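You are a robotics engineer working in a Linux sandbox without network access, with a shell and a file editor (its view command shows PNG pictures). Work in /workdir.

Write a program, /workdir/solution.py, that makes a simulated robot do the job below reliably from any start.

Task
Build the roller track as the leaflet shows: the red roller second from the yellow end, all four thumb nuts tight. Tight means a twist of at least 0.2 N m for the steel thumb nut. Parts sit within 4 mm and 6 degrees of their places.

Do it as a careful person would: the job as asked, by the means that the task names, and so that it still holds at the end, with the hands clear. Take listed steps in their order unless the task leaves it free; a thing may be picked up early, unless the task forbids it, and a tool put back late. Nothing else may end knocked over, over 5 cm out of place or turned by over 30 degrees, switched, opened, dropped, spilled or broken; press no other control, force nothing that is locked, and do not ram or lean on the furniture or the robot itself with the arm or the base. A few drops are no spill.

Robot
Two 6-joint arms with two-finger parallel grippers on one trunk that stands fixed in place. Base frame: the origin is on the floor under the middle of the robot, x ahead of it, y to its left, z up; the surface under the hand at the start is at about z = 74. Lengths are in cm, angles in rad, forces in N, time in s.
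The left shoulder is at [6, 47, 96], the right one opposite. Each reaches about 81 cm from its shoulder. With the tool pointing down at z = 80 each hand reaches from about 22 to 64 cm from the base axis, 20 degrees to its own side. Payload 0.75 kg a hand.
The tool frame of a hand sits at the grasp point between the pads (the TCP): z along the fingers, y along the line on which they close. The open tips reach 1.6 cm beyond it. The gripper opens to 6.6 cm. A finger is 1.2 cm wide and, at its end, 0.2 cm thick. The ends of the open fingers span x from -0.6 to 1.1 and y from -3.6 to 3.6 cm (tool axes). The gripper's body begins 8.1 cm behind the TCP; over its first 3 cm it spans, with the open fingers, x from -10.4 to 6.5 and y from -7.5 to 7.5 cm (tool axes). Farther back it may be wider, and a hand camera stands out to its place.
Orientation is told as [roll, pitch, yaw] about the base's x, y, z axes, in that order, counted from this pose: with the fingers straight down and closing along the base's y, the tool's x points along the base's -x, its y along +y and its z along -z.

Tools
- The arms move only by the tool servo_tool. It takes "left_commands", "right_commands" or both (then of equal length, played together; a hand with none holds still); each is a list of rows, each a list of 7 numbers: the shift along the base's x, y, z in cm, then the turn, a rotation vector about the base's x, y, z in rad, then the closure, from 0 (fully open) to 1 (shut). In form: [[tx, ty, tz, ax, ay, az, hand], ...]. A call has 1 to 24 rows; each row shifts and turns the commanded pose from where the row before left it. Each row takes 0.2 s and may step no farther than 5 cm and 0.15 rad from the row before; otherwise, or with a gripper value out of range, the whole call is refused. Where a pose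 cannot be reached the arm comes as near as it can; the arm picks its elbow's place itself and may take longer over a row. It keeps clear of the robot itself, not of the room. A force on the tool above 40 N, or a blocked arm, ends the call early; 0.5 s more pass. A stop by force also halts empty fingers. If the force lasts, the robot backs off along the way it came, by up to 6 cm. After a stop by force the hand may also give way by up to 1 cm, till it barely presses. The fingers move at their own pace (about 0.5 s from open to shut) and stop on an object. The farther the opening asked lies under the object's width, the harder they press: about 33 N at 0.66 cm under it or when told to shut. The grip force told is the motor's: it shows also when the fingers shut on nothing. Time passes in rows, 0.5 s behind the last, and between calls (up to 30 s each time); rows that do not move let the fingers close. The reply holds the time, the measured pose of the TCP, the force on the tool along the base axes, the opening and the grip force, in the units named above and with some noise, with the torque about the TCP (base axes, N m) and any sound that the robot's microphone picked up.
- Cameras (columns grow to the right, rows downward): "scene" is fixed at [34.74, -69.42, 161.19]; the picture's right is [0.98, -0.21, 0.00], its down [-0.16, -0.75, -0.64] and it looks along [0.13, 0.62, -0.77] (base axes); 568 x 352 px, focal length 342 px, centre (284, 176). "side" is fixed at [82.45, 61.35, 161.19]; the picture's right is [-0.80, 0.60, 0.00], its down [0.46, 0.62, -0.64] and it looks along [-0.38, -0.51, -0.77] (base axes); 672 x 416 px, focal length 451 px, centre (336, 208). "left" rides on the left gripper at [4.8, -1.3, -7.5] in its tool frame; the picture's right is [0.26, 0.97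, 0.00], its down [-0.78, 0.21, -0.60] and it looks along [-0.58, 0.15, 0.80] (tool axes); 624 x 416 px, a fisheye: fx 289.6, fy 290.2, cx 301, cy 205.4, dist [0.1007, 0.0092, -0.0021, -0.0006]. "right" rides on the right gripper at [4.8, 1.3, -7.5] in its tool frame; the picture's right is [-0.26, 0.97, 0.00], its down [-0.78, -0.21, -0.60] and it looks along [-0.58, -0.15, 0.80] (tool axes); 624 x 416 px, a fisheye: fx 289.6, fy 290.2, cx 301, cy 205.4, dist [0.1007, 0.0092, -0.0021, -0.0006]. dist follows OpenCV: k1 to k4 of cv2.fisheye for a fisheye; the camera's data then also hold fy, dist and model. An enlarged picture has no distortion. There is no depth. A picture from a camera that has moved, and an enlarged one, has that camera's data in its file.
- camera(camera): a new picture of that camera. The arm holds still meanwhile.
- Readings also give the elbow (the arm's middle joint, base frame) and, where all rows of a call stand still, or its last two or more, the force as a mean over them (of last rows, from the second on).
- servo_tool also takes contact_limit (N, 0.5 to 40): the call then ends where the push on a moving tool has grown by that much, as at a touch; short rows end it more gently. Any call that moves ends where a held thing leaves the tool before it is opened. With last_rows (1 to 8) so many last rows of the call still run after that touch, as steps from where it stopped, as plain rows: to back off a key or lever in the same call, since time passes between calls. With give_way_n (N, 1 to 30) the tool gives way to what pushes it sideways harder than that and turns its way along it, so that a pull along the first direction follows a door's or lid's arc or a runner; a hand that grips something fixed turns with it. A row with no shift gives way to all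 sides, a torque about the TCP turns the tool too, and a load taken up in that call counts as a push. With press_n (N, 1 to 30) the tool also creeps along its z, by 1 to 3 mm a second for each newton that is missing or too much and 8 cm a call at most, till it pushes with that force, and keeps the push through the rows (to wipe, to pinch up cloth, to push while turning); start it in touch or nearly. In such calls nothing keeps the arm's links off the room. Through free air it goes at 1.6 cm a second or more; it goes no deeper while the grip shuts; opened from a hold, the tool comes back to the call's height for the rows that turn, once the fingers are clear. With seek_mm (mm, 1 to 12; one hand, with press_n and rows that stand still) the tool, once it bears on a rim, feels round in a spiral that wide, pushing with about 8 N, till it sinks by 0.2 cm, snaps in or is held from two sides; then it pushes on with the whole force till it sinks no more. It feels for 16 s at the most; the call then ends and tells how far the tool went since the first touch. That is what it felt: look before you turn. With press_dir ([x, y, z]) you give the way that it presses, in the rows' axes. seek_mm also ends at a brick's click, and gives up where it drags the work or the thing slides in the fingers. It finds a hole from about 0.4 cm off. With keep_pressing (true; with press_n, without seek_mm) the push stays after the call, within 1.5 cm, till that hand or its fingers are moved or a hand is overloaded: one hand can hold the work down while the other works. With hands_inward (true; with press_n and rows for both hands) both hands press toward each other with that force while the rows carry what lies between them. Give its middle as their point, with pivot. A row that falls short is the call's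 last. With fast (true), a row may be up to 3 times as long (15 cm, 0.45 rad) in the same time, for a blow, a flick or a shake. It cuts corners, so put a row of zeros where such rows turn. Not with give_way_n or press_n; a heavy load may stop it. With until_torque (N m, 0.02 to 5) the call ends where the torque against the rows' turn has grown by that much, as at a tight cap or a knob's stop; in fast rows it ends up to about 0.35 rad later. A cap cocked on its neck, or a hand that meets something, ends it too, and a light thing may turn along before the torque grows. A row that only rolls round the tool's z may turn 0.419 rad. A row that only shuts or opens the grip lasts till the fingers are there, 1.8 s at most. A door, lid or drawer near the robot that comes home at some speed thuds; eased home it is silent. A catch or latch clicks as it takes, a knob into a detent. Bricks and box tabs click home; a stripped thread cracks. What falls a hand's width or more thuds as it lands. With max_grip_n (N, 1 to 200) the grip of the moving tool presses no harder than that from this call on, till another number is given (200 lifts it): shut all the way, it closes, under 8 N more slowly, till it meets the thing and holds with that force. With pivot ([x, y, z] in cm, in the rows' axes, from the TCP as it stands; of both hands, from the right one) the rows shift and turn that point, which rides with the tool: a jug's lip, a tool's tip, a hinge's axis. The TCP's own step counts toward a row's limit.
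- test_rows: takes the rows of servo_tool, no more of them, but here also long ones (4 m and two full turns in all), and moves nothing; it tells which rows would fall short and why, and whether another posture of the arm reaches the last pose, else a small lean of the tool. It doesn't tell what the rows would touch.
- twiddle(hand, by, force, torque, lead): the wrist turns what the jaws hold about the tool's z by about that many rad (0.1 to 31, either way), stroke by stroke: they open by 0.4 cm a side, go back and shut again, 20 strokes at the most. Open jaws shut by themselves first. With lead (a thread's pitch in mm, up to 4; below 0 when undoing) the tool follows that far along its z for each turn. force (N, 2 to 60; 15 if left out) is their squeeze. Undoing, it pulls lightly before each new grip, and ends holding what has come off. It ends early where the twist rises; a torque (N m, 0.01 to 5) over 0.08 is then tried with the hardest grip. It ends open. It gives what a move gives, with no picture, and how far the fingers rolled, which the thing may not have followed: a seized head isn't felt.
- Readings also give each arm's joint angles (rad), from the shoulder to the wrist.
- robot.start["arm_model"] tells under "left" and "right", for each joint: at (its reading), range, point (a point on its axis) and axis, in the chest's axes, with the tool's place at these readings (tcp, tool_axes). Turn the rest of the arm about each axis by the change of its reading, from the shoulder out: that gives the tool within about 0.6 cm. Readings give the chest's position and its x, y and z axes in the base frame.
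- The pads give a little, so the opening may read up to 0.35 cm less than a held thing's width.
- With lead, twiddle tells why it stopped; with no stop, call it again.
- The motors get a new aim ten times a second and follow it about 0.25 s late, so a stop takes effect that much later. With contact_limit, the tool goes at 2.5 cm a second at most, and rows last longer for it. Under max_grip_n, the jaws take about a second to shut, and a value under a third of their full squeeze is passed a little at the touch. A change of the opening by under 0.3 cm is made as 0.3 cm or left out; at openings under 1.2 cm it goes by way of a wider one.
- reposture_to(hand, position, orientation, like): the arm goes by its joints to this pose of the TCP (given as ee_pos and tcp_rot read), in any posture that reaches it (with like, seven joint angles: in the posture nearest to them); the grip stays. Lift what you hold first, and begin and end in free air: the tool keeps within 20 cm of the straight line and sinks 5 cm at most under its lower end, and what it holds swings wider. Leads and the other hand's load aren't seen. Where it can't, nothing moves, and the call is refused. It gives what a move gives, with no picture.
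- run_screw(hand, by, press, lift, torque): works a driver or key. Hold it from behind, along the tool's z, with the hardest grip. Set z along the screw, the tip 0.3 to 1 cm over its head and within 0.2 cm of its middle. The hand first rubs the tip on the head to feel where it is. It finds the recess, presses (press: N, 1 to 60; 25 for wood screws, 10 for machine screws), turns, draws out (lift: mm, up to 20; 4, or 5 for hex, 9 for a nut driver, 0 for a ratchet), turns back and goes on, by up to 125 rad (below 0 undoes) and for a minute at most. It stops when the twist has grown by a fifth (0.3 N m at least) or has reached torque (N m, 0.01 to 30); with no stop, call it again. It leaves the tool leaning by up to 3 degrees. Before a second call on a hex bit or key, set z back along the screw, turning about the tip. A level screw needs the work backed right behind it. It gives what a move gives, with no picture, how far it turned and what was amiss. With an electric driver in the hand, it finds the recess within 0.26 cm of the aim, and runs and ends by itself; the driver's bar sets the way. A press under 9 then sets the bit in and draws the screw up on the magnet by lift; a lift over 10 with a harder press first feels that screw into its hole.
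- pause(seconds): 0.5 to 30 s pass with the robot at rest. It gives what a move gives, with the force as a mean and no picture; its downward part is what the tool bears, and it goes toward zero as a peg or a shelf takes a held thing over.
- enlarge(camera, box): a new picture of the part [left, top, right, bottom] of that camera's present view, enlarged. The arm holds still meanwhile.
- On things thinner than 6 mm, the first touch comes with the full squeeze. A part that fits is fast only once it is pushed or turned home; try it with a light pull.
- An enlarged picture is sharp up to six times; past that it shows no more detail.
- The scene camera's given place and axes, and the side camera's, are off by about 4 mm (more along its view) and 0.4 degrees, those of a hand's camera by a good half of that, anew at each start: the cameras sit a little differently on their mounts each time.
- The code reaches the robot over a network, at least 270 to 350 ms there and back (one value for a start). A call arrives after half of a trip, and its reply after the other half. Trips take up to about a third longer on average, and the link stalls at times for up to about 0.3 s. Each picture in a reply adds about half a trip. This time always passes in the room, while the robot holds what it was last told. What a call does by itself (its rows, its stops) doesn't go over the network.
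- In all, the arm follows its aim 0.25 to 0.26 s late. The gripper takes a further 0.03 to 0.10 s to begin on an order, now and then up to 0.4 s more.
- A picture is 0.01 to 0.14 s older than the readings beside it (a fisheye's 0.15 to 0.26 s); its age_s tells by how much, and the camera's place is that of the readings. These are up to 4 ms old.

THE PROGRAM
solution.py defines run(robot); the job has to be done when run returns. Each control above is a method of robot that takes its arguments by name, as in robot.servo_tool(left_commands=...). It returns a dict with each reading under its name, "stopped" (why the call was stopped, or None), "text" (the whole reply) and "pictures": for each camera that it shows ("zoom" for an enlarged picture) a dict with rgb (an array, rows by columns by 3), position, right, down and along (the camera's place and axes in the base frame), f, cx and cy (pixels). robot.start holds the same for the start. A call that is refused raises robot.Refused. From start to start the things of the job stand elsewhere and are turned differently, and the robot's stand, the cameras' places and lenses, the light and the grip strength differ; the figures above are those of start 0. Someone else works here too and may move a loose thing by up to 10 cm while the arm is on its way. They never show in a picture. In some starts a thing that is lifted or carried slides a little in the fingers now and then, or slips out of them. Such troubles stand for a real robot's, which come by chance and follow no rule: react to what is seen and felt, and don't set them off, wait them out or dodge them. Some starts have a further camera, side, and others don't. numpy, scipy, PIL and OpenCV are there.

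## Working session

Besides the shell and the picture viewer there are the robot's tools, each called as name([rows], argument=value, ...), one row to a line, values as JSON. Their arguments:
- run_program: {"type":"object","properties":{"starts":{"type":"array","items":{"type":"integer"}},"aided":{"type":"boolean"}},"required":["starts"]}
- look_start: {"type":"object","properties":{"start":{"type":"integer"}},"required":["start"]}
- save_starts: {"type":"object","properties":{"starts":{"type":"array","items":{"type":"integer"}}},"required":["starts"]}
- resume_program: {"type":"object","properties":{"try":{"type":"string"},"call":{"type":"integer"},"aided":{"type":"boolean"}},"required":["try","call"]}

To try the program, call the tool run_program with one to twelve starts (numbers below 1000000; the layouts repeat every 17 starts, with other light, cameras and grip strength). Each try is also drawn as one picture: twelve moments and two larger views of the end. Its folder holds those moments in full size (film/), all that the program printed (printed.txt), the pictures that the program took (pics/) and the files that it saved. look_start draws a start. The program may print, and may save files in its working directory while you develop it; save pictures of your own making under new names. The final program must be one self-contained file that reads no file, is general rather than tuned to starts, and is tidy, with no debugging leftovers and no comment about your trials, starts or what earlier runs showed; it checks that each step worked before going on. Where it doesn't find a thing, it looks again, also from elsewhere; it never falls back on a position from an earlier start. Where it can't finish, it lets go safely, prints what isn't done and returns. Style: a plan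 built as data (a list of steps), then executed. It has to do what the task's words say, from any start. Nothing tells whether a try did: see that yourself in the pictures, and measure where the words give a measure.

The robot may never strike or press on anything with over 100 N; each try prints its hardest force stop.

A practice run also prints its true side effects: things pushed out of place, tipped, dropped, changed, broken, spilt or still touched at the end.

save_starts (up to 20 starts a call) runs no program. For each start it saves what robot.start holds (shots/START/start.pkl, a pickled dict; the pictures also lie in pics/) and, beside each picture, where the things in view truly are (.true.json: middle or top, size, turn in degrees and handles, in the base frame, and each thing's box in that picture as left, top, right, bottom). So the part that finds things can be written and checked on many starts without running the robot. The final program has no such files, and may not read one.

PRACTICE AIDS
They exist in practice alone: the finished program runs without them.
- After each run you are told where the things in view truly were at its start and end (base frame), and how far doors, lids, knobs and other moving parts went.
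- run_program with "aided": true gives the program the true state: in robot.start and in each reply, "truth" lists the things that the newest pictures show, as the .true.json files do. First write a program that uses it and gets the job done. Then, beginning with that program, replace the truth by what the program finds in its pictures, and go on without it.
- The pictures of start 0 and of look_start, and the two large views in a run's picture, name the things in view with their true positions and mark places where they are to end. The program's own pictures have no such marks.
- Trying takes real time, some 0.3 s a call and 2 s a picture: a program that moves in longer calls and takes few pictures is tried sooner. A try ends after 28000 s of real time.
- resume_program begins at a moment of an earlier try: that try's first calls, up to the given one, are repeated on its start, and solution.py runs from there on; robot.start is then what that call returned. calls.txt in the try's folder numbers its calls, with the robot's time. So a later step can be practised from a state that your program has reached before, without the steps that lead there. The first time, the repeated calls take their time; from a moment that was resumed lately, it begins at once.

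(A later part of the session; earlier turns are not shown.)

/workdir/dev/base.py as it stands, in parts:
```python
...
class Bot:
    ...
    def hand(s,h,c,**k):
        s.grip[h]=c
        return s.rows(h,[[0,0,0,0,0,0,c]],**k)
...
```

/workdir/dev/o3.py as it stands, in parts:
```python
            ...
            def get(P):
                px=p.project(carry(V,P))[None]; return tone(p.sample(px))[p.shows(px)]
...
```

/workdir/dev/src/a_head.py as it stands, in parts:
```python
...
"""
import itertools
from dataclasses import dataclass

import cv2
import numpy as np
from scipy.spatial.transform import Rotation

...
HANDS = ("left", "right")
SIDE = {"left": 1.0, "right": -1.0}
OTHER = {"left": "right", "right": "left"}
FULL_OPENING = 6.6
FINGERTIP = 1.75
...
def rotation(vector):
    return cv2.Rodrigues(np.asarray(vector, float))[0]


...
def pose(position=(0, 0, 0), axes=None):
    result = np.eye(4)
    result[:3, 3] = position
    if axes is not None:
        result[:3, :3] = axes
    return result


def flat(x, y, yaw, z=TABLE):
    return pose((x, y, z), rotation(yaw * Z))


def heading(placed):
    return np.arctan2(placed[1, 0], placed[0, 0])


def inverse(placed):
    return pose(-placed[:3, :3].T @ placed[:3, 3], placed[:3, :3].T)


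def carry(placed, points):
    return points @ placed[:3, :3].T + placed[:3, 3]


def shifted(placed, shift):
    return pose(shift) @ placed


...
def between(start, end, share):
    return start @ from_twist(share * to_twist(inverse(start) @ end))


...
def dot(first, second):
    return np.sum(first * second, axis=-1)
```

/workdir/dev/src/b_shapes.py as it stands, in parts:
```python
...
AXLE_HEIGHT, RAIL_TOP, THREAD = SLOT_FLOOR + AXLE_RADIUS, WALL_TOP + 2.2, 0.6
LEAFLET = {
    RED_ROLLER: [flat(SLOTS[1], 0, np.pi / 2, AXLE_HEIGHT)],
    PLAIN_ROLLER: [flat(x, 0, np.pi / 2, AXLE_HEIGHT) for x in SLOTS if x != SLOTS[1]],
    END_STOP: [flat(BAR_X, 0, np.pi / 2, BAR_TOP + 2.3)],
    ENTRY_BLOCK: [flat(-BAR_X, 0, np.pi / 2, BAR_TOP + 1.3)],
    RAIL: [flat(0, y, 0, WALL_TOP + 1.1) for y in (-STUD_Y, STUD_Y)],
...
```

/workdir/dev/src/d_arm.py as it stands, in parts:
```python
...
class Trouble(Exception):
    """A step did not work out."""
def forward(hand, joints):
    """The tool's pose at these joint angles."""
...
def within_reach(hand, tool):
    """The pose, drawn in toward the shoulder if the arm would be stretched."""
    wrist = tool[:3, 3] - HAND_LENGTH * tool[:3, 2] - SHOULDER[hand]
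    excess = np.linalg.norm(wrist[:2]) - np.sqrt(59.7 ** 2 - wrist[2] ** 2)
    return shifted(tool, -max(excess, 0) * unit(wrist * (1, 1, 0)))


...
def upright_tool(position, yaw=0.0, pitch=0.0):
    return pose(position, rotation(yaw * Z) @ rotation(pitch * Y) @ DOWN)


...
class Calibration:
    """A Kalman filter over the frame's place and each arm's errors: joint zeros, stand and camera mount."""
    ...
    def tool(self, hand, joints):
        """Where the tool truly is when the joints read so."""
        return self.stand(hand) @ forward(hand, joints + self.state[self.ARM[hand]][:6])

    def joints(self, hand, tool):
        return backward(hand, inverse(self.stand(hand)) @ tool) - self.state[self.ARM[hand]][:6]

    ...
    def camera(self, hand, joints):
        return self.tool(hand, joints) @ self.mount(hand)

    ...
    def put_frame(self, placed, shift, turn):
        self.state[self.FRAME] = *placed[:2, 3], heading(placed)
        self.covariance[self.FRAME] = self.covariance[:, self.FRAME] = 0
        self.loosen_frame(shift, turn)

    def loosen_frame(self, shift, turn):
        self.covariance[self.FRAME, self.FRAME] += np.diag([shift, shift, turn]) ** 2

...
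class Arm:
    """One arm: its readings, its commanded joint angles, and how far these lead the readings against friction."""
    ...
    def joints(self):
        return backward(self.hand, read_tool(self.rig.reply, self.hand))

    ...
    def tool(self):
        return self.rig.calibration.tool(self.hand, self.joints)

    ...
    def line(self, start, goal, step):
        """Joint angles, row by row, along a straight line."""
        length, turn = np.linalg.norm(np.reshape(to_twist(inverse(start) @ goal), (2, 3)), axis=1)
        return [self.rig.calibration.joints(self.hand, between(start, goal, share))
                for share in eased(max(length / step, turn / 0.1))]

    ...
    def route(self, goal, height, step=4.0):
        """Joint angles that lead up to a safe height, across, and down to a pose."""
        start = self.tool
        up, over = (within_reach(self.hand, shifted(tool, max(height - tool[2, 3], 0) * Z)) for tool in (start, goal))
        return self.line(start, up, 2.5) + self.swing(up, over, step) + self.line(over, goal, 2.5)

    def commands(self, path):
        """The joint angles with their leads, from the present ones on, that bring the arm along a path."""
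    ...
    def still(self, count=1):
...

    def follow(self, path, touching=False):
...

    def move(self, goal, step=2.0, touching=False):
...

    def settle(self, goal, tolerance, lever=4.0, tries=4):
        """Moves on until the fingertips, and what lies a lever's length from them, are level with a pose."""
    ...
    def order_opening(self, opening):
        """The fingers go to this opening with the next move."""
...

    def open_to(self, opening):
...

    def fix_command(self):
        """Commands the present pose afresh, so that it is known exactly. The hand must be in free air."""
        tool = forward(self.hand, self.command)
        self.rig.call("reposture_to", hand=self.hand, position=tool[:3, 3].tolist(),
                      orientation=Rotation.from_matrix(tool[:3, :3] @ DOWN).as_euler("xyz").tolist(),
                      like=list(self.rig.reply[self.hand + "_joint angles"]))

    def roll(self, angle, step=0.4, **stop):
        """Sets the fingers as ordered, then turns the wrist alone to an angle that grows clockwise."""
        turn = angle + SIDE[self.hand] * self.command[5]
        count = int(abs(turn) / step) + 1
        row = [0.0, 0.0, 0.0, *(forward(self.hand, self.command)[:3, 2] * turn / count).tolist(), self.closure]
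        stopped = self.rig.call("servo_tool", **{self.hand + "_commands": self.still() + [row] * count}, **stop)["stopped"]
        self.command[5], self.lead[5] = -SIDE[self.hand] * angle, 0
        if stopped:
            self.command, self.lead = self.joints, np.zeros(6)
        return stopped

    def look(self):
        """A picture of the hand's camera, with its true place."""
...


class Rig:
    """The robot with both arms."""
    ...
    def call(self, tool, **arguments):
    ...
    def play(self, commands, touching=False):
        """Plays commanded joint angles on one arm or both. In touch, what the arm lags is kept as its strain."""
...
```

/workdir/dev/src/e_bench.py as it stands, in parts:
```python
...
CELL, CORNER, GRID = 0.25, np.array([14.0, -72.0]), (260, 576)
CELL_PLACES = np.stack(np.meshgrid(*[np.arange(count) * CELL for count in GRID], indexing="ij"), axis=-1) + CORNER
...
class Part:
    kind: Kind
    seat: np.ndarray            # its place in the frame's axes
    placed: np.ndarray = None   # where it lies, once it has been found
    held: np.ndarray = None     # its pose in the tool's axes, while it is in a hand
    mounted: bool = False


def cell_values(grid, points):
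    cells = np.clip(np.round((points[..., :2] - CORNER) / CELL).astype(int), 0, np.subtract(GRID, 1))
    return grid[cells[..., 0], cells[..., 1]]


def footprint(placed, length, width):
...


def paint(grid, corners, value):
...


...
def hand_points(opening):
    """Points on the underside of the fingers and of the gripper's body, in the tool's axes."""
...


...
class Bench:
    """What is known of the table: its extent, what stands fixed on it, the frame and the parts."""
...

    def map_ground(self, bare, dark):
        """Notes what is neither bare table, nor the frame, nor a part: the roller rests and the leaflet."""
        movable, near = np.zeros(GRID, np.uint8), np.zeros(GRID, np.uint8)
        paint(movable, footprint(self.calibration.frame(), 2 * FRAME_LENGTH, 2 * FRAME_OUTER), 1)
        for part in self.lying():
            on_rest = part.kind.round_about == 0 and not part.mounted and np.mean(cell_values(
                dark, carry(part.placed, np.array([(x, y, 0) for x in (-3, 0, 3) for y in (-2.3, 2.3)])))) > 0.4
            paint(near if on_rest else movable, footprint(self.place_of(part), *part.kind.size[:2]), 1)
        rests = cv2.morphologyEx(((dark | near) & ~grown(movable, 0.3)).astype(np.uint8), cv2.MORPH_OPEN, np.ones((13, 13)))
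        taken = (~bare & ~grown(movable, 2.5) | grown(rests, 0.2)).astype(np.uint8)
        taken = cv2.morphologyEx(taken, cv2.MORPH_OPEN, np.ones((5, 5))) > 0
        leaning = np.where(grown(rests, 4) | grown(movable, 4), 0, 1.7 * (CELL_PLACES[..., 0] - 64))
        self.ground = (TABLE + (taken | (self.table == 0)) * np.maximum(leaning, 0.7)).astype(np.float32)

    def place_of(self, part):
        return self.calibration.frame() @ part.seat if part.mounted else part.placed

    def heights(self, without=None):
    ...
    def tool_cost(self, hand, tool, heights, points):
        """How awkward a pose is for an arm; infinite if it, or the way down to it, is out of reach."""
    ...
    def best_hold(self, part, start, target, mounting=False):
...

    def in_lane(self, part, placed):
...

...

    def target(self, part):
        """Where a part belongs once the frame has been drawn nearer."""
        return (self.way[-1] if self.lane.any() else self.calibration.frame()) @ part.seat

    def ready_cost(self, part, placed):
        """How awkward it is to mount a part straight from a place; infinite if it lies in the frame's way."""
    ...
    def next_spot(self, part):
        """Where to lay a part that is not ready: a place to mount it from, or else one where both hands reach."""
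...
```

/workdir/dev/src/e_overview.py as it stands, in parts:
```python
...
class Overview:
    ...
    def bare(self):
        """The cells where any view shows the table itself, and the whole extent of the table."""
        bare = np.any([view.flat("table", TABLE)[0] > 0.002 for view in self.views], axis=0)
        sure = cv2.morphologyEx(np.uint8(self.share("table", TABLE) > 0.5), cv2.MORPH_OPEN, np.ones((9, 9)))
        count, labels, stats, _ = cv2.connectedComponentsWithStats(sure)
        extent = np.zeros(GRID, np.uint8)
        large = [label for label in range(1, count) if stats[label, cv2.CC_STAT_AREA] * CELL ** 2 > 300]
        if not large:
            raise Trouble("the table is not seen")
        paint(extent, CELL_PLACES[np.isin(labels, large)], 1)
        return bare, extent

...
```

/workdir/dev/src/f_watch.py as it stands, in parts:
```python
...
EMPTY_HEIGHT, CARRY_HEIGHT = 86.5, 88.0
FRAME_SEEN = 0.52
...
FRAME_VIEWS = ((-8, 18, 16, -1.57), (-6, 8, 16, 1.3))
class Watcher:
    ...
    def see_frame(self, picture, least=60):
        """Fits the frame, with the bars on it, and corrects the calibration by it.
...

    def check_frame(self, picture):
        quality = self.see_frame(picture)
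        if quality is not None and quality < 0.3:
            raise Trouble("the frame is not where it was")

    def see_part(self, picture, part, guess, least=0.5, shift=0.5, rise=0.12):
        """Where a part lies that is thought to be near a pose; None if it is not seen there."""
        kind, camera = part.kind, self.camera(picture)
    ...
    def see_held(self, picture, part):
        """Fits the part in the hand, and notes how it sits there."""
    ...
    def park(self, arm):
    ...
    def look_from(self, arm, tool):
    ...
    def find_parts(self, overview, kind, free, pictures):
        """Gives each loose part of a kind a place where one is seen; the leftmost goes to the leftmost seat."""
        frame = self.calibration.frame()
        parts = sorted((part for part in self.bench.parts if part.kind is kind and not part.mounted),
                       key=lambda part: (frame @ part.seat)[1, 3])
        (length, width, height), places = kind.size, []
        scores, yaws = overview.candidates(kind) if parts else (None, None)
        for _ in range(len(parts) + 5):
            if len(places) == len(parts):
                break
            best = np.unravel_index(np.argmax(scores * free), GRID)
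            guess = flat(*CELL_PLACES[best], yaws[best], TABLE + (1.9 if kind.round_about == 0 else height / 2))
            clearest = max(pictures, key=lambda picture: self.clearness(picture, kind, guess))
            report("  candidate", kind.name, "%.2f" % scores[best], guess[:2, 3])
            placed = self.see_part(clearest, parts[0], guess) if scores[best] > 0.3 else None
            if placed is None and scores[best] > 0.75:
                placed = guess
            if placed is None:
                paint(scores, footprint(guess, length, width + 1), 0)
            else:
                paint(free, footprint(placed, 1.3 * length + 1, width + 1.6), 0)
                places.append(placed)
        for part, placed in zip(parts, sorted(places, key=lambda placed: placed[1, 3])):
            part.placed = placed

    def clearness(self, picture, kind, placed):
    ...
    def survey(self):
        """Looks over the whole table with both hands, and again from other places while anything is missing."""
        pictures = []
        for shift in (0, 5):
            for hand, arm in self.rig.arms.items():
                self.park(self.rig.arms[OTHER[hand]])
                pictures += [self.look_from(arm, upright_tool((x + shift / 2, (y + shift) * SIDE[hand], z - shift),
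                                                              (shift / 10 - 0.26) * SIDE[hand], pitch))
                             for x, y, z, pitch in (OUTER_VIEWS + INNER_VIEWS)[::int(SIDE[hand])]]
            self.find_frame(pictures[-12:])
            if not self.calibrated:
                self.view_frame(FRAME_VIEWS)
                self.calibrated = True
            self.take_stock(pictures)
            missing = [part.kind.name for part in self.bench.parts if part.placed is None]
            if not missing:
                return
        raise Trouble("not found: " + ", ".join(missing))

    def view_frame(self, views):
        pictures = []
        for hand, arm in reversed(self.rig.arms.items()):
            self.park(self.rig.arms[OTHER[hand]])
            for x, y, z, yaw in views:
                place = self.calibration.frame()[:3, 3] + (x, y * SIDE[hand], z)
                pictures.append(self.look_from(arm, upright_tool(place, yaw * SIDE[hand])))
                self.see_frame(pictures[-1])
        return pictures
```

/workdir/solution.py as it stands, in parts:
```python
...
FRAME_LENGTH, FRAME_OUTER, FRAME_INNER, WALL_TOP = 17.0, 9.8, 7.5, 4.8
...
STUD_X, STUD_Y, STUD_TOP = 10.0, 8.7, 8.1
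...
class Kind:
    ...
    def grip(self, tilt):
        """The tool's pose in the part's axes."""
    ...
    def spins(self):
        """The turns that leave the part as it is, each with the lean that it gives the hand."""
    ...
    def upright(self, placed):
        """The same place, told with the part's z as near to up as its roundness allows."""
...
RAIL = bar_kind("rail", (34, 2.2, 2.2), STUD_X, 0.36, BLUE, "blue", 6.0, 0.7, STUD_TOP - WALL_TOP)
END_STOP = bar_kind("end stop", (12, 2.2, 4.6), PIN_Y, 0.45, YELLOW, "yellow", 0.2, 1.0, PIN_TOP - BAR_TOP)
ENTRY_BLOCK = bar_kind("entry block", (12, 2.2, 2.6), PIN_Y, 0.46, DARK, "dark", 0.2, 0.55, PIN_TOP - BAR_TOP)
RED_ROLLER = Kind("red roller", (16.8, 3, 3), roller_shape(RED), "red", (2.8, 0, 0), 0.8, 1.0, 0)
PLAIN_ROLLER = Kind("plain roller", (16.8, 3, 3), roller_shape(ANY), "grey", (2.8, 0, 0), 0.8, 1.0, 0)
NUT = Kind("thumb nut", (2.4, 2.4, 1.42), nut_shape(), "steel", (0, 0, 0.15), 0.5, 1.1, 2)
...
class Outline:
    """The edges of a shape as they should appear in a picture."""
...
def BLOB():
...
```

View /tmp/v.png

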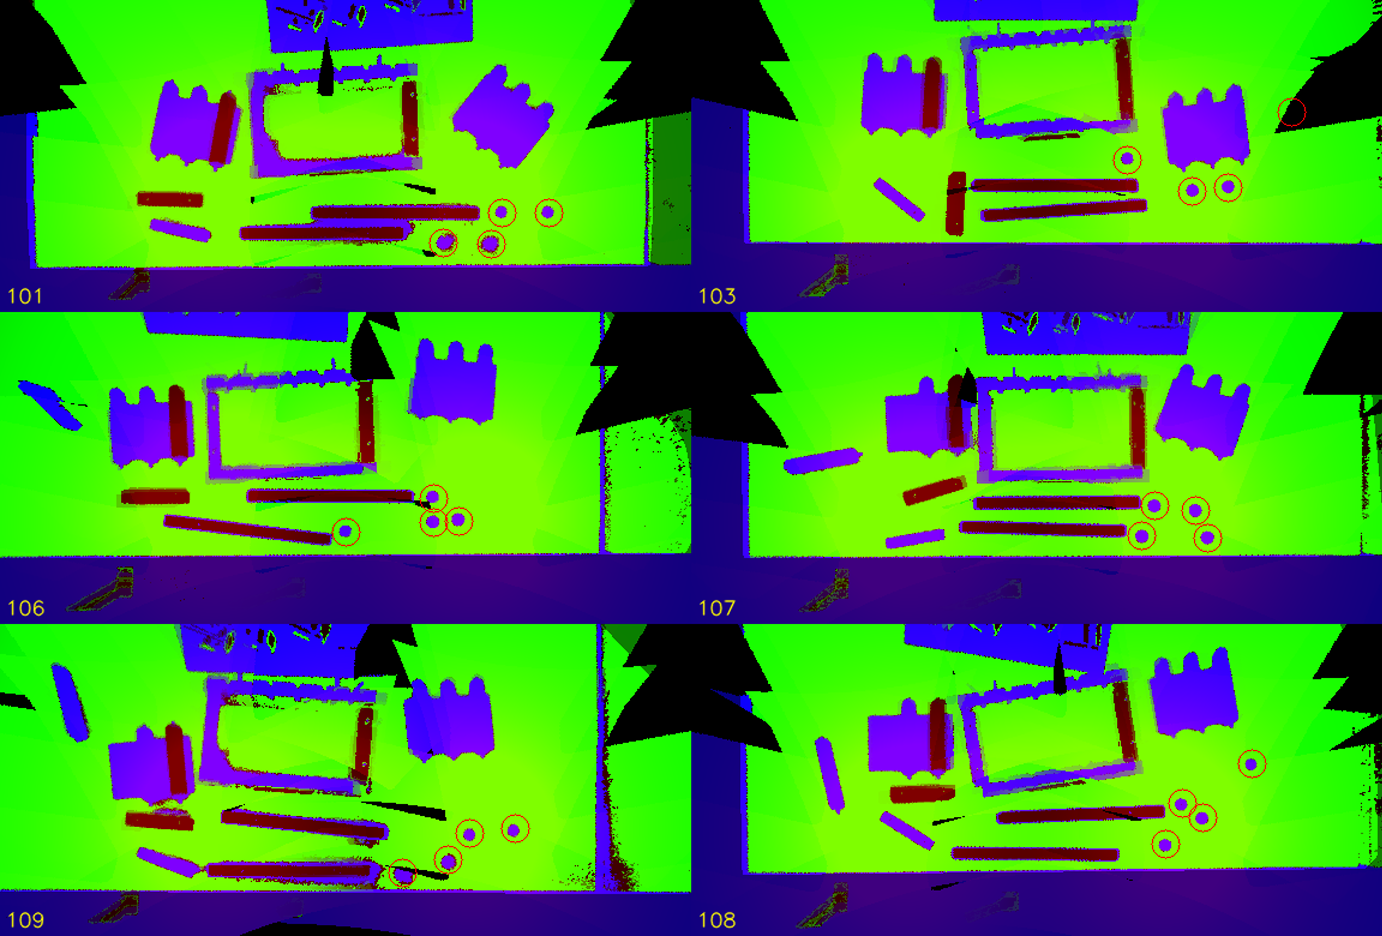

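```bash
cd /workdir/dev; python - <<'E'
import re
def sub(f,a,b):
    s=open(f).read(); assert s.count(a)==1,(f,a,s.count(a)); open(f,'w').write(s.replace(a,b))
sub('src/e_overview.py','''        count, labels, stats, _ = cv2.connectedComponentsWithStats(sure)
        extent = np.zeros(GRID, np.uint8)
        large = [label for label in range(1, count) if stats[label, cv2.CC_STAT_AREA] * CELL ** 2 > 300]
        if not large:
            raise Trouble("the table is not seen")
        paint(extent, CELL_PLACES[np.isin(labels, large)], 1)
''','''        labels, extent = cv2.connectedComponents(sure)[1], np.zeros(GRID, np.uint8)
        areas = np.bincount(labels[np.abs(CELL_PLACES[..., 1]) < 45]) * CELL ** 2
        ahead = np.isin(labels, np.flatnonzero(areas > 200)) & (labels > 0)
        if not ahead.any():
            raise Trouble("the table is not seen")
        paint(extent, CELL_PLACES[ahead], 1)
''')
sub('src/f_watch.py','''            placed = self.see_part(clearest, parts[0], guess) if scores[best] > 0.3 else None
''','''            placed = self.see_part(clearest, parts[0], guess, max(0.5, 1.27 - scores[best]))
''')
sub('src/f_watch.py','''                paint(free, footprint(placed, 1.3 * length + 1, width + 1.6), 0)
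''','''                paint(scores, footprint(placed, 1.3 * length + 1, width + 1.6), 0)
                paint(free, footprint(placed, length + 1, width + 1.6), 0)
''')
sub('src/e_bench.py','''    mounted: bool = False
''','''    mounted: bool = False
    tight: bool = False
''')
sub('src/e_bench.py','''    def place_of(self, part):
        return self.calibration.frame() @ part.seat if part.mounted else part.placed
''','''    def seat_of(self, part):
        """Where a part rests on the frame; a nut that has not been screwed down rests on top of the thread."""
        return shifted(self.calibration.frame() @ part.seat, (part.kind is NUT and not part.tight) * THREAD * Z)

    def place_of(self, part):
        return self.seat_of(part) if part.mounted else part.placed
''')
sub('src/e_bench.py','''    def target(self, part):
''','''    def frame_is_near(self):
        return self.way is not None and np.linalg.norm((self.calibration.frame() - self.way[-1])[:2, 3]) < 2.0 \\
            and not self.lane.any()

    def target(self, part):
''')
sub('src/d_arm.py','''    def fix_command(self):
''','''    def relax(self):
        """Takes the lead out of the command, so that friction alone holds the joints where they are."""
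        self.rig.play({self: [self.joints + self.lead, self.joints]})

    def fix_command(self):
''')
sub('src/d_arm.py','''    def roll(self, angle, step=0.4, **stop):
        """Sets the fingers as ordered, then turns the wrist alone to an angle that grows clockwise."""
        turn = angle + SIDE[self.hand] * self.command[5]
        count = int(abs(turn) / step) + 1
        row = [0.0, 0.0, 0.0, *(forward(self.hand, self.command)[:3, 2] * turn / count).tolist(), self.closure]
        stopped = self.rig.call("servo_tool", **{self.hand + "_commands": self.still() + [row] * count}, **stop)["stopped"]
''','''    def roll(self, angle, step=0.4, rest=0, **stop):
        """Sets the fingers as ordered, then turns the wrist alone to an angle that grows clockwise."""
        turn = angle + SIDE[self.hand] * self.command[5]
        count = int(abs(turn) / step) + 1
        row = [0.0, 0.0, 0.0, *(forward(self.hand, self.command)[:3, 2] * turn / count).tolist(), self.closure]
        rows = self.still() + [row] * count + self.still(rest)
        stopped = self.rig.call("servo_tool", **{self.hand + "_commands": rows}, **stop)["stopped"]
''')
E
cat > src/g_hands.py <<'E'


# ---------------------------------------------------------------- handling

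STROKE = 2.7
TIGHT = 0.2
WRIST_FRICTION = 0.05
# Poses from the frame's middle (x, y, z, yaw) that show it well once it stands near.
NEAR_VIEWS = ((0, 10, 18, 0), (0, 18, 14, -1.57))


class Builder(Watcher):
    """The actions that the plan is made of. Each checks its own outcome and raises Trouble if it failed."""

    def hover(self, hand, tool, least):
        """Brings the open hand over a pose, clear of all things, and takes a picture from there."""
        arm, points = self.rig.arms[hand], carry(tool, hand_points(FULL_OPENING + 1))
        rise = max(least, np.max(cell_values(self.bench.heights(), points) - points[:, 2]) + 1.0)
        self.park(self.rig.arms[OTHER[hand]])
        arm.order_opening(FULL_OPENING)
        arm.follow(arm.route(within_reach(hand, shifted(tool, rise * Z)), EMPTY_HEIGHT))
        return arm.look()

    def take(self, part, target, mounting=False):
        """Grips a part so that it can be left at the target; gives the arm and the tool's pose there."""
        kind, hold = part.kind, self.bench.best_hold(part, part.placed, target, mounting)
        if hold is None:
            raise Trouble(f"no hand can carry the {kind.name} there")
        report("TAKE", kind.name, hold.hand, "%.2f" % hold.cost, part.placed[:3, 3], "to", target[:3, 3], "mounting" * mounting)
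        arm = self.rig.arms[hold.hand]
        seen = self.see_part(self.hover(hold.hand, hold.take, 4.5), part, part.placed, 0.42, 0.6, 0.2)
        if seen is None:
            raise Trouble(f"the {kind.name} is not where it was")
        take, part.placed = seen @ inverse(part.placed) @ hold.take, seen
        arm.open_to(kind.size[1] + 1.3)
        for rise, tolerance in ((kind.size[2] / 2 - kind.tips + 1.5, 0.25), (0, 0.16)):
            arm.move(shifted(take, rise * Z))
            arm.settle(shifted(take, rise * Z), tolerance, tries=2)
        arm.open_to(0)
        report("   opening", "%.2f" % arm.opening, self.rig.reply[arm.hand + "_gripper_force"], 10 * (arm.tool - take)[:3, 3])
        if abs(arm.opening - kind.gripped) > 0.14:
            raise Trouble(f"the grip on the {kind.name} failed")
        part.held, part.holder = inverse(arm.tool) @ part.placed, arm
        part.held[1, 3] = 0
        self.see_held(arm.look(), part)
        return arm, hold.leave

    def withdraw(self, arm, opening):
        arm.open_to(opening)
        arm.move(within_reach(arm.hand, shifted(arm.tool, 4.5 * Z)))

    def let_go(self, arm, part, gap):
        part.placed, part.held = part.kind.upright(arm.tool @ part.held), None
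        self.withdraw(arm, part.kind.size[1] + gap)

    def look_at_held(self, arm, part):
        if abs(arm.opening - part.kind.gripped) > 0.5:
            raise Trouble(f"the {part.kind.name} has slipped out of the hand")
        picture = arm.look()
        self.see_held(picture, part)
        return picture

    def bring_over(self, arm, part, leave, rise):
        """Carries the held part to above its target, and measures there how it sits in the hand."""
        arm.follow(arm.route(within_reach(arm.hand, shifted(leave, rise * Z)), CARRY_HEIGHT, 3.0))
        return self.look_at_held(arm, part)

    @staticmethod
    def aim(part, target, leave):
        """The tool's pose, near the planned one, that puts the held part on its target."""
        now = leave @ part.held
        if part.kind.round_about is None:
            ways = [target @ spin for spin, _ in part.kind.spins()]
            return max(ways, key=lambda placed: dot(placed[:3, 0], now[:3, 0])) @ inverse(part.held)
        mine, wanted = now[:3, part.kind.round_about], target[:3, part.kind.round_about]
        turn = rotation(np.cross(mine, wanted) * np.sign(dot(mine, wanted)))
        return pose(target[:3, 3], turn @ now[:3, :3]) @ inverse(part.held)

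    def lay_down(self, arm, part, target, leave):
        self.bring_over(arm, part, leave, 3.0)
        goal = self.aim(part, target, leave)
        arm.move(shifted(goal, 0.6 * Z))
        for depth in (0.1, 0.4):
            arm.move(shifted(goal, -depth * Z), 0.7, touching=True)
            report("   lay", 10 * (arm.tool - goal)[:3, 3], arm.lead * 1000)
        if arm.tool[2, 3] > goal[2, 3] + 0.8:
            raise Trouble(f"something is in the way of the {part.kind.name}")
        arm.relax()
        self.let_go(arm, part, 1.0)

    def transfer(self, part, target):
        """Takes a part from the table and lays it down elsewhere on it."""
        arm, leave = self.take(part, target)
        self.lay_down(arm, part, target, leave)
        arm.open_to(FULL_OPENING)
        part.placed = self.see_part(arm.look(), part, target @ flat(0, 0, 0, 0), 0.42, 0.6, 0.2)
        if part.placed is None:
            raise Trouble(f"the {part.kind.name} does not lie where it was laid")

    def make_ready(self, part):
        """Lays a part where it is out of the frame's way, and where the hand that will mount it can take it."""
        for _ in range(4):
            now = self.bench.ready_cost(part, part.placed)
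            cost, spot = self.bench.next_spot(part) if now > 1.5 else (np.inf, None)
            if cost >= now:
                break
            self.transfer(part, spot)
        if self.bench.ready_cost(part, part.placed) == np.inf:
            raise Trouble(f"the {part.kind.name} cannot be brought within reach")

    def lay_ready(self, kind):
        for part in sorted(self.bench.loose(kind), key=lambda part: part.placed[0, 3]):
            self.make_ready(part)

    def wiggle(self, arm, goal, radius, turn):
        """Circles round a pose that lies below the touch, and turns to and fro."""
        path = []
        for share in np.linspace(0, 1, 21):
            angle, size = 3 * 2 * np.pi * share, min(1, 0.4 + share, 12 * (1 - share))
            offset = size * radius * np.array([np.cos(angle), np.sin(angle), 0])
            swung = pose(goal[:3, 3] + offset, rotation(size * turn * np.sin(angle / 1.5) * Z) @ goal[:3, :3])
            path.append(self.calibration.joints(arm.hand, swung))
        arm.follow(path, touching=True)

    def line_up(self, arm, part, leave):
        """Holds the part just above its seat; gives the tool's pose that would seat it."""
        kind = part.kind
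        for _ in range(3):
            goal = self.aim(part, self.bench.seat_of(part), leave)
            above = shifted(goal, (kind.entry + 0.45) * Z)
            arm.move(above)
            arm.settle(above, 0.13, kind.size[0] / 3, 5)
            self.look_at_held(arm, part)
            if np.linalg.norm((self.aim(part, self.bench.seat_of(part), leave) - goal)[:3, 3]) < 0.15:
                break
        return goal

    def press_in(self, arm, part, goal):
        """Lowers the held part onto its pins or into its slots; tells whether it has gone home."""
        kind, seat = part.kind, self.bench.seat_of(part)
        for depth in (kind.entry - 0.7, -0.2)[kind is NUT:]:
            pressed = shifted(goal, depth * Z)
            arm.move(pressed, 1.0, touching=True)
            for radius in (0.15, 0.25, 0.35, None):
                short = (arm.tool @ part.held)[2, 3] - seat[2, 3] - depth
                report("   insert", kind.name, depth, radius, round(short, 2), 10 * (arm.tool - goal)[:2, 3], arm.lead * 1000)
                if short < 0.42:
                    break
                if radius is None:
                    return False
                self.wiggle(arm, pressed, radius, radius / 10)
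        self.look_at_held(arm, part)
        shift, turn = misplacement(kind, arm.tool @ part.held, seat)
        report("   pressed", "%.2f %.3f" % (shift, turn))
        return shift < 0.4 and turn < (0.15 if kind is NUT else 0.05)

    def set_in(self, arm, part, leave):
        kind = part.kind
        rise = 5.3 if kind is NUT else kind.entry + 2.0
        for _ in range(3):
            if not self.check_frame(self.bring_over(arm, part, leave, rise)):
                arm.move(within_reach(arm.hand, shifted(leave, (rise + 3) * Z + 6 * leave[:3, 0])))
                self.check_frame(self.look_at_held(arm, part))
            if self.press_in(arm, part, self.line_up(arm, part, leave)):
                return self.let_go(arm, part, 0.7)
        raise Trouble(f"the {kind.name} does not go in")

    def check_seated(self, picture, part):
        seat = self.bench.seat_of(part)
        seen = self.see_part(picture, part, seat, 0.38, 0.3, 0.2)
        shift, turn = (np.inf, np.inf) if seen is None else misplacement(part.kind, seen, seat)
        report("   seated", part.kind.name, "%.2f %.3f" % (shift, turn))
        if shift > 0.4 or turn > 0.1:
            part.mounted = part.tight = False
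            raise Trouble(f"the {part.kind.name} is not in its place")

    def mount(self, part):
        self.make_ready(part)
        arm, leave = self.take(part, self.bench.seat_of(part), mounting=True)
        self.set_in(arm, part, leave)
        part.mounted = True
        arm.open_to(FULL_OPENING)
        picture = arm.look()
        self.calibration.loosen_frame(0.03, 0.002)
        self.check_frame(picture)
        self.check_seated(picture, part)

    def straddle(self, arm, part, clearance, behind=0.0):
        """Sets the upright fingers round a nut on its stud, with their tips this far above the rail."""
        axes = rotation(np.cross(arm.tool[:3, 2], -Z)) @ arm.tool[:3, :3]
        place = carry(self.calibration.frame(), np.r_[part.seat[:2, 3], RAIL_TOP + clearance + FINGERTIP])
        goal = pose(place - behind * axes[:, 0], axes)
        report("   straddle", 10 * (arm.tool - goal)[:3, 3])
        if np.linalg.norm((arm.tool - goal)[:3, 3] * (1, 1, 0.7)) > 0.17:
            arm.move(goal)
            arm.settle(goal, 0.13, 1.0)
            arm.relax()

    def wind_back(self, arm, angle):
        """Lifts the hand off the nut and turns it to a wrist angle."""
        self.withdraw(arm, 4.2)
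        arm.fix_command()
        arm.roll(angle)

    def run_down(self, arm, part):
        """Spins a nut down, stroke by stroke, until it meets the rail."""
        self.wind_back(arm, -STROKE)
        for _ in range(10):
            self.straddle(arm, part, 0.6)
            arm.order_opening(0)
            stopped = arm.roll(STROKE, 0.245, until_torque=0.1)
            report("   stroke", stopped, "%.2f %.2f" % (arm.joints[5], arm.opening), self.rig.reply[arm.hand + "_ft_torque"])
            if stopped or abs(arm.opening - NUT.gripped) > 0.3:
                return
            arm.order_opening(4.2)
            arm.roll(-STROKE)

    def snug(self, arm, part):
        """Turns a nut on in short steps; gives the twist that it bore."""
        self.wind_back(arm, -0.5)
        self.straddle(arm, part, 0.35, 0.15)
        arm.order_opening(0)
        twists = [0.0]
        for angle in -0.5 + 0.06 * np.arange(1, 13):
            if arm.roll(angle, rest=3) or abs(arm.opening - NUT.gripped) > 0.14:
                break
            twists.append(self.rig.reply[arm.hand + "_ft_torque"][2] - WRIST_FRICTION)
            if min(twists[-2:]) > 1.3 * TIGHT:
                break
        report("   snug", [round(each, 2) for each in twists], self.rig.reply[arm.hand + "_gripper_force"], arm.opening)
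        return max(map(min, zip(twists, twists[1:])), default=0.0)

    def tighten(self, part):
        seat = self.bench.seat_of(part)
        hold = self.bench.best_hold(part, seat, seat, mounting=True)
        if hold is None:
            raise Trouble("no hand reaches the thumb nut")
        arm, twist = self.rig.arms[hold.hand], 0.0
        self.check_frame(self.hover(hold.hand, hold.take, 4.5))
        for margin in (1.2, 1.15, 1.1, 1.0):
            if twist < TIGHT / 2:
                self.run_down(arm, part)
            twist = max(twist, self.snug(arm, part))
            if twist >= margin * TIGHT:
                break
        self.withdraw(arm, 4.2)
        if twist < TIGHT:
            raise Trouble("the thumb nut does not get tight")
        part.tight = True
        arm.open_to(FULL_OPENING)
        picture = arm.look()
        self.check_frame(picture)
        self.check_seated(picture, part)

    def wall_grip(self, hand):
        """The tool's pose, in the frame's axes, that pinches the near wall on this hand's side."""
        frame, heights, points = self.calibration.frame(), self.bench.heights(), hand_points(3.8)
        end, near = np.sign(frame[1, 0]) * SIDE[hand], -np.sign(frame[0, 1])
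        pinch = pose((STUD_X * end, 8.65 * near, WALL_TOP - 1.4), rotation(np.pi / 2 * (1 + end) * Z))
        options = [pinch @ pose(axes=rotation(tilt * Y) @ np.diag([1.0, -1.0, -1.0])) for tilt in np.arange(0, -0.7, -0.1)]
        return min(options, key=lambda grip: self.bench.tool_cost(hand, frame @ grip, heights, points) + 3 * grip[2, 2])

    def slide_frame(self, grips):
        """Slides the gripped frame along its way."""
        frame = self.calibration.frame()
        for place in self.bench.way[1:]:
            start, count = frame, int(np.linalg.norm((place - frame)[:2, 3]) / 4) + 1
            for share in np.linspace(0, 1, count + 1)[1:]:
                frame = between(start, place, share)
                self.calibration.put_frame(frame, 0.4, 0.02)
                paths = {arm: [arm.joints] + arm.line(arm.tool, frame @ grip, 1.0) for arm, grip in grips.items()}
                self.rig.play({arm: [joints + arm.lead for joints in path] for arm, path in paths.items()}, touching=True)
                if any(np.linalg.norm((arm.tool - frame @ grip)[:3, 3]) > 2 for arm, grip in grips.items()):
                    raise Trouble("the frame does not follow")

    def draw_frame(self):
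        """Pinches the frame's near wall with both hands and draws it to the front of the table."""
        bench, arms = self.bench, self.rig.arms.values()
        self.survey()
        if any(bench.in_lane(part, part.placed) for part in bench.parts if not part.mounted) \
                or np.linalg.norm((self.calibration.frame() - bench.way[0])[:2, 3]) > 1.5:
            raise Trouble("the frame's way is not free")
        frame, grips = self.calibration.frame(), {arm: self.wall_grip(arm.hand) for arm in arms}
        for arm in arms:
            arm.order_opening(3.8)
            arm.follow(arm.route(within_reach(arm.hand, shifted(frame @ grips[arm], 7 * Z)), 90))
        for rise in (3.9, 3.9, 0, 0):
            self.rig.play({arm: arm.commands(arm.line(arm.tool, shifted(frame @ grips[arm], rise * Z), 2.0)) for arm in arms})
        try:
            for arm in arms:
                arm.open_to(0)
            if any(abs(arm.opening - 2.25) > 0.3 for arm in arms):
                raise Trouble("the grip on the frame failed")
            self.slide_frame({arm: inverse(frame) @ arm.tool for arm in arms})
        finally:
            self.rig.play({arm: arm.commands([arm.joints]) for arm in arms})
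            for arm in arms:
                arm.open_to(4.2)
            self.rig.play({arm: arm.commands(arm.line(arm.tool, within_reach(arm.hand, shifted(arm.tool, 9 * Z)), 2.5))
                           for arm in arms})
        bench.lane[:] = 0
        if not all([self.check_frame(picture) for picture in self.frame_views(NEAR_VIEWS)]) or not bench.frame_is_near():
            raise Trouble("the frame has not come near enough")

    def inspect(self):
        """Looks at the finished track from both sides."""
        pictures = list(self.frame_views(NEAR_VIEWS + ((-6, 6, 16, 0),)))
        for picture in pictures:
            self.check_frame(picture)
        for part in self.bench.parts:
            seat = self.bench.seat_of(part)
            self.check_seated(max(pictures, key=lambda picture: self.clearness(picture, part.kind, seat)), part)

    def free_hands(self):
        """Lays down what is still held where it was taken from, and moves both hands out of the way."""
        for part in self.bench.parts:
            if part.held is not None:
                arm = part.holder
                try:
                    if abs(arm.opening - part.kind.gripped) < 0.5:
                        self.lay_down(arm, part, part.placed, self.aim(part, part.placed, part.taken))
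                finally:
                    part.held = None
        for arm in self.rig.arms.values():
            if arm.tool[2, 3] < EMPTY_HEIGHT + 3:
                self.withdraw(arm, min(max(arm.opening, 2.4) + 1.0, FULL_OPENING))
            arm.order_opening(FULL_OPENING)
        for arm in self.rig.arms.values():
            self.park(arm)
E
cat > src/h_plan.py <<'E'


# ---------------------------------------------------------------- the plan

TRIES_PER_STEP = 5


@dataclass(eq=False)
class Step:
    """One thing to do. A step is passed over while `done` holds."""
    title: str
    action: Callable
    done: Callable = lambda: False


def build_plan(builder):
    bench = builder.bench
    plan = [Step("find the frame and the parts", builder.survey),
            Step("find a way for the frame", bench.plan_drag, bench.frame_is_near)]
    plan += [Step(f"lay each {kind.name} ready", partial(builder.lay_ready, kind), bench.frame_is_near)
             for kind in (RAIL, END_STOP, ENTRY_BLOCK, NUT, RED_ROLLER, PLAIN_ROLLER)]
    plan += [Step("draw the frame nearer", builder.draw_frame, bench.frame_is_near)]
    for kind in LEAFLET:
        for number, part in enumerate((part for part in bench.parts if part.kind is kind), 1):
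            plan.append(Step(f"mount {kind.name} {number}", partial(builder.mount, part), partial(getattr, part, "mounted")))
            if kind is NUT:
                plan.append(Step(f"tighten {kind.name} {number}", partial(builder.tighten, part), partial(getattr, part, "tight")))
    return plan + [Step("check the track", builder.inspect)]


def work_through(plan):
    """Does the steps that are not done yet; gives the one that failed, or None."""
    for step in plan:
        if not step.done():
            try:
                report("STEP", step.title)
                step.action()
            except Trouble as trouble:
                print(f"{step.title}: {trouble}")
                report("TROUBLE", step.title, trouble)
                return step
    return None


def execute(plan, builder):
    """After a failed step the hands are freed and the plan is taken up from the top, with a fresh look."""
    failures = Counter()
    while True:
        failed = work_through(plan)
        for _ in range(2):
            if work_through([Step("free the hands", builder.free_hands)]) is None:
                break
        failures[failed] += 1
        if failed is None or failures[failed] == TRIES_PER_STEP:
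            return failed


def run(robot):
    builder = Builder(robot)
    plan = build_plan(builder)
    if execute(plan, builder) is None:
        print("The roller track is built, and its four thumb nuts are tight.")
    else:
        print("Not done: " + "; ".join(step.title for step in plan[1:] if not step.done()))
E
python - <<'E'
def sub(f,a,b):
    s=open(f).read(); assert s.count(a)==1,(f,a,s.count(a)); open(f,'w').write(s.replace(a,b))
sub('src/a_head.py','''import itertools
from dataclasses import dataclass
''','''import itertools
from collections import Counter
from dataclasses import dataclass
from functools import partial
from typing import Callable
''')
sub('src/e_bench.py','''    mounted: bool = False
''','''    holder: Arm = None          # the arm that last took it
    taken: np.ndarray = None    # the tool's pose when it did
    mounted: bool = False
''')
sub('src/g_hands.py','part.held, part.holder = inverse(arm.tool) @ part.placed, arm','part.held, part.holder, part.taken = inverse(arm.tool) @ part.placed, arm, arm.tool')
sub('src/g_hands.py','''        part.placed = self.see_part(arm.look(), part, target @ flat(0, 0, 0, 0), 0.42, 0.6, 0.2)
''','''        part.placed = self.see_part(arm.look(), part, flat(*part.placed[:2, 3], heading(part.placed), target[2, 3]), 0.42)
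''')
sub('src/e_bench.py','''def cell_values(grid, points):''','''def misplacement(kind, placed, wanted):
    """How far a part lies from a place, and by what angle; turns that leave it as it is do not count."""
    axes = (0, 2) if kind.round_about is None else (kind.round_about,)
    return np.linalg.norm((placed - wanted)[:3, 3]), \\
        max(np.linalg.norm(np.cross(placed[:3, axis], wanted[:3, axis])) for axis in axes)


def cell_values(grid, points):''')
sub('src/e_bench.py','''    def map_ground(self, bare, dark):''','''    def loose(self, kind):
        return [part for part in self.parts if part.kind is kind and not part.mounted]

    def map_ground(self, bare, dark):''')
sub('src/f_watch.py','''        parts = sorted((part for part in self.bench.parts if part.kind is kind and not part.mounted),
                       key=lambda part: (frame @ part.seat)[1, 3])
''','''        parts = sorted(self.bench.loose(kind), key=lambda part: (frame @ part.seat)[1, 3])
''')
sub('src/f_watch.py','''    def check_frame(self, picture):
        quality = self.see_frame(picture)
        if quality is not None and quality < 0.3:
            raise Trouble("the frame is not where it was")
''','''    def check_frame(self, picture):
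        """Tells whether the picture confirms the frame's place; raises Trouble if it speaks against it."""
        quality = self.see_frame(picture)
        if quality is not None and quality < 0.3:
            raise Trouble("the frame is not where it was")
        return quality is not None and quality >= FRAME_SEEN
''')
sub('src/f_watch.py','''                self.view_frame(FRAME_VIEWS)
''','''                for picture in self.frame_views(FRAME_VIEWS):
                    self.see_frame(picture)
''')
sub('src/f_watch.py','''    def view_frame(self, views):
        pictures = []
        for hand''','''    def frame_views(self, views):
        for hand''')
sub('src/f_watch.py','''                pictures.append(self.look_from(arm, upright_tool(place, yaw * SIDE[hand])))
                self.see_frame(pictures[-1])
        return pictures
''','''                yield self.look_from(arm, upright_tool(place, yaw * SIDE[hand]))
''')
E
cat > x0.py <<'E'


import pickle, time, os, json, traceback
np.set_printoptions(precision=1,suppress=True,linewidth=200)
STATE={}
def report(*a):
    with open('report.txt','a') as f: print('%4d %6.1f'%(STATE.get('calls',0),STATE['rig'].reply['time_s']) if 'rig' in STATE else '',*a,file=f)
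    if a[0]=='STEP' and 'builder' in STATE and 'calls' in STATE: save_state(STATE['builder'],a[1])
_call=Rig.call
def call2(self,tool,**k):
    STATE['rig']=self
    r=_call(self,tool,**k); self.last=r; STATE['calls']=STATE.get('calls',0)+1
    extra=[l for l in r['text'].split('\n') if l and not l.startswith(('left_','right_','chest','time','left joints allow','right joints allow'))]
    if extra and tool not in('camera','enlarge'): report('NOTE',' | '.join(extra))
    return r
Rig.call=call2
_look=Arm.look
def flush():
    if 'pic' in STATE:
        p,meta=STATE.pop('pic'); meta['fits']=[(Outline(p,s,T,o).pixels.astype(np.float32),T) for s,T,o in p.fits]
        with open('looks.pkl','ab') as f: pickle.dump(meta,f)
def look2(self):
    flush(); p=_look(self); c=self.rig.calibration; shot=dict(self.rig.last['pictures'][self.hand]); b=STATE.get('builder')
    shot['rgb']=cv2.imencode('.png',shot['rgb'])[1]
    STATE['pic']=p,dict(call=STATE['calls'],hand=self.hand,shot=shot,joints=p.joints,camera=c.camera(self.hand,p.joints),mount=c.mount(self.hand),opening=self.opening,truth=self.rig.last.get('truth'),frame=c.frame(),cal=(c.state.copy(),c.covariance.copy()),parts=[(q.kind.name,b.bench.place_of(q),q.held,q.mounted) for q in b.bench.parts] if b else [])
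    return p
Arm.look=look2
def save_state(b,tag):
    S=dict(cal=b.calibration.__dict__,calibrated=b.calibrated,arms={h:(a.lead,a.closure,a.command) for h,a in b.rig.arms.items()},bench={k:v for k,v in b.bench.__dict__.items() if k not in('parts','calibration')},parts=[{**p.__dict__,'kind':p.kind.name,'holder':p.holder and p.holder.hand} for p in b.bench.parts],calls=STATE['calls'],reply={k:v for k,v in b.rig.reply.items() if k!='pictures'},tag=tag)
    import zlib
    open(f'state_{STATE["calls"]:04d}.pkl','wb').write(zlib.compress(pickle.dumps(S)))
def load_state(robot,blob):
    import zlib
    S=pickle.loads(zlib.decompress(blob)); b=Builder.__new__(Builder); c=Calibration.__new__(Calibration); c.__dict__=S['cal']
    b.calibration=c; b.calibrated=S['calibrated']; b.rig=Rig.__new__(Rig); b.rig.robot=robot; b.rig.reply=S['reply']; b.rig.calibration=c; b.rig.arms={h:Arm(b.rig,h) for h in HANDS}
    for h,a in b.rig.arms.items(): a.lead,a.closure,a.command=S['arms'][h]
    b.bench=Bench(c); b.bench.__dict__.update(S['bench'])
    for p,q in zip(b.bench.parts,S['parts']): p.__dict__.update({**q,'kind':p.kind,'holder':b.rig.arms.get(q['holder'])})
    STATE.update(calls=S['calls'],builder=b,rig=b.rig,tag=S['tag']); return b
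_init=Builder.__init__
def init2(self,robot): _init(self,robot); STATE['builder']=self
Builder.__init__=init2
_run=run
def run(robot):
    t0=time.time()
    try:
        if 'BLOB' in globals():
            b=load_state(robot,BLOB()); plan=build_plan(b); i=[s.title for s in plan].index(STATE['tag']) if STATE['tag']!='free the hands' else None
            if 'test' in globals(): test(b)
            else:
                f=work_through(plan[i:]) if i is not None else 1
                work_through([Step("free the hands", b.free_hands)])
                if f: print(execute(plan,b))
        else: _run(robot)
    except Exception: report(traceback.format_exc()); print(traceback.format_exc()[-600:])
    flush(); print('end real %.0f cpu %.0f calls %d'%(time.time()-t0,time.process_time(),STATE.get('calls',0)))
E
cat > mk.sh <<'E'
#!/bin/bash
# mk.sh [state.pkl] [test.py]
cd /workdir/dev; cat src/*.py x0.py $2 > ../solution.py
if [ -n "$1" ]; then python - $1 >> ../solution.py <<'P'
import sys,base64
print("def BLOB():\n    import base64\n    return base64.b64decode(%r)"%base64.b64encode(open(sys.argv[1],'rb').read()).decode())
P
fi
python -c "import ast;ast.parse(open('../solution.py').read())"
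E
./mk.sh; python -m pyflakes ../solution.py 2>&1 | head; df -h /workdir | tail -1; free -g | head -2
```

```text
python3.13: No module named pyflakes
/dev/vda        252G  2.7G   79G   4% /
               total        used        free      shared  buff/cache   available
Mem:               3           0           3           0           0           3
```

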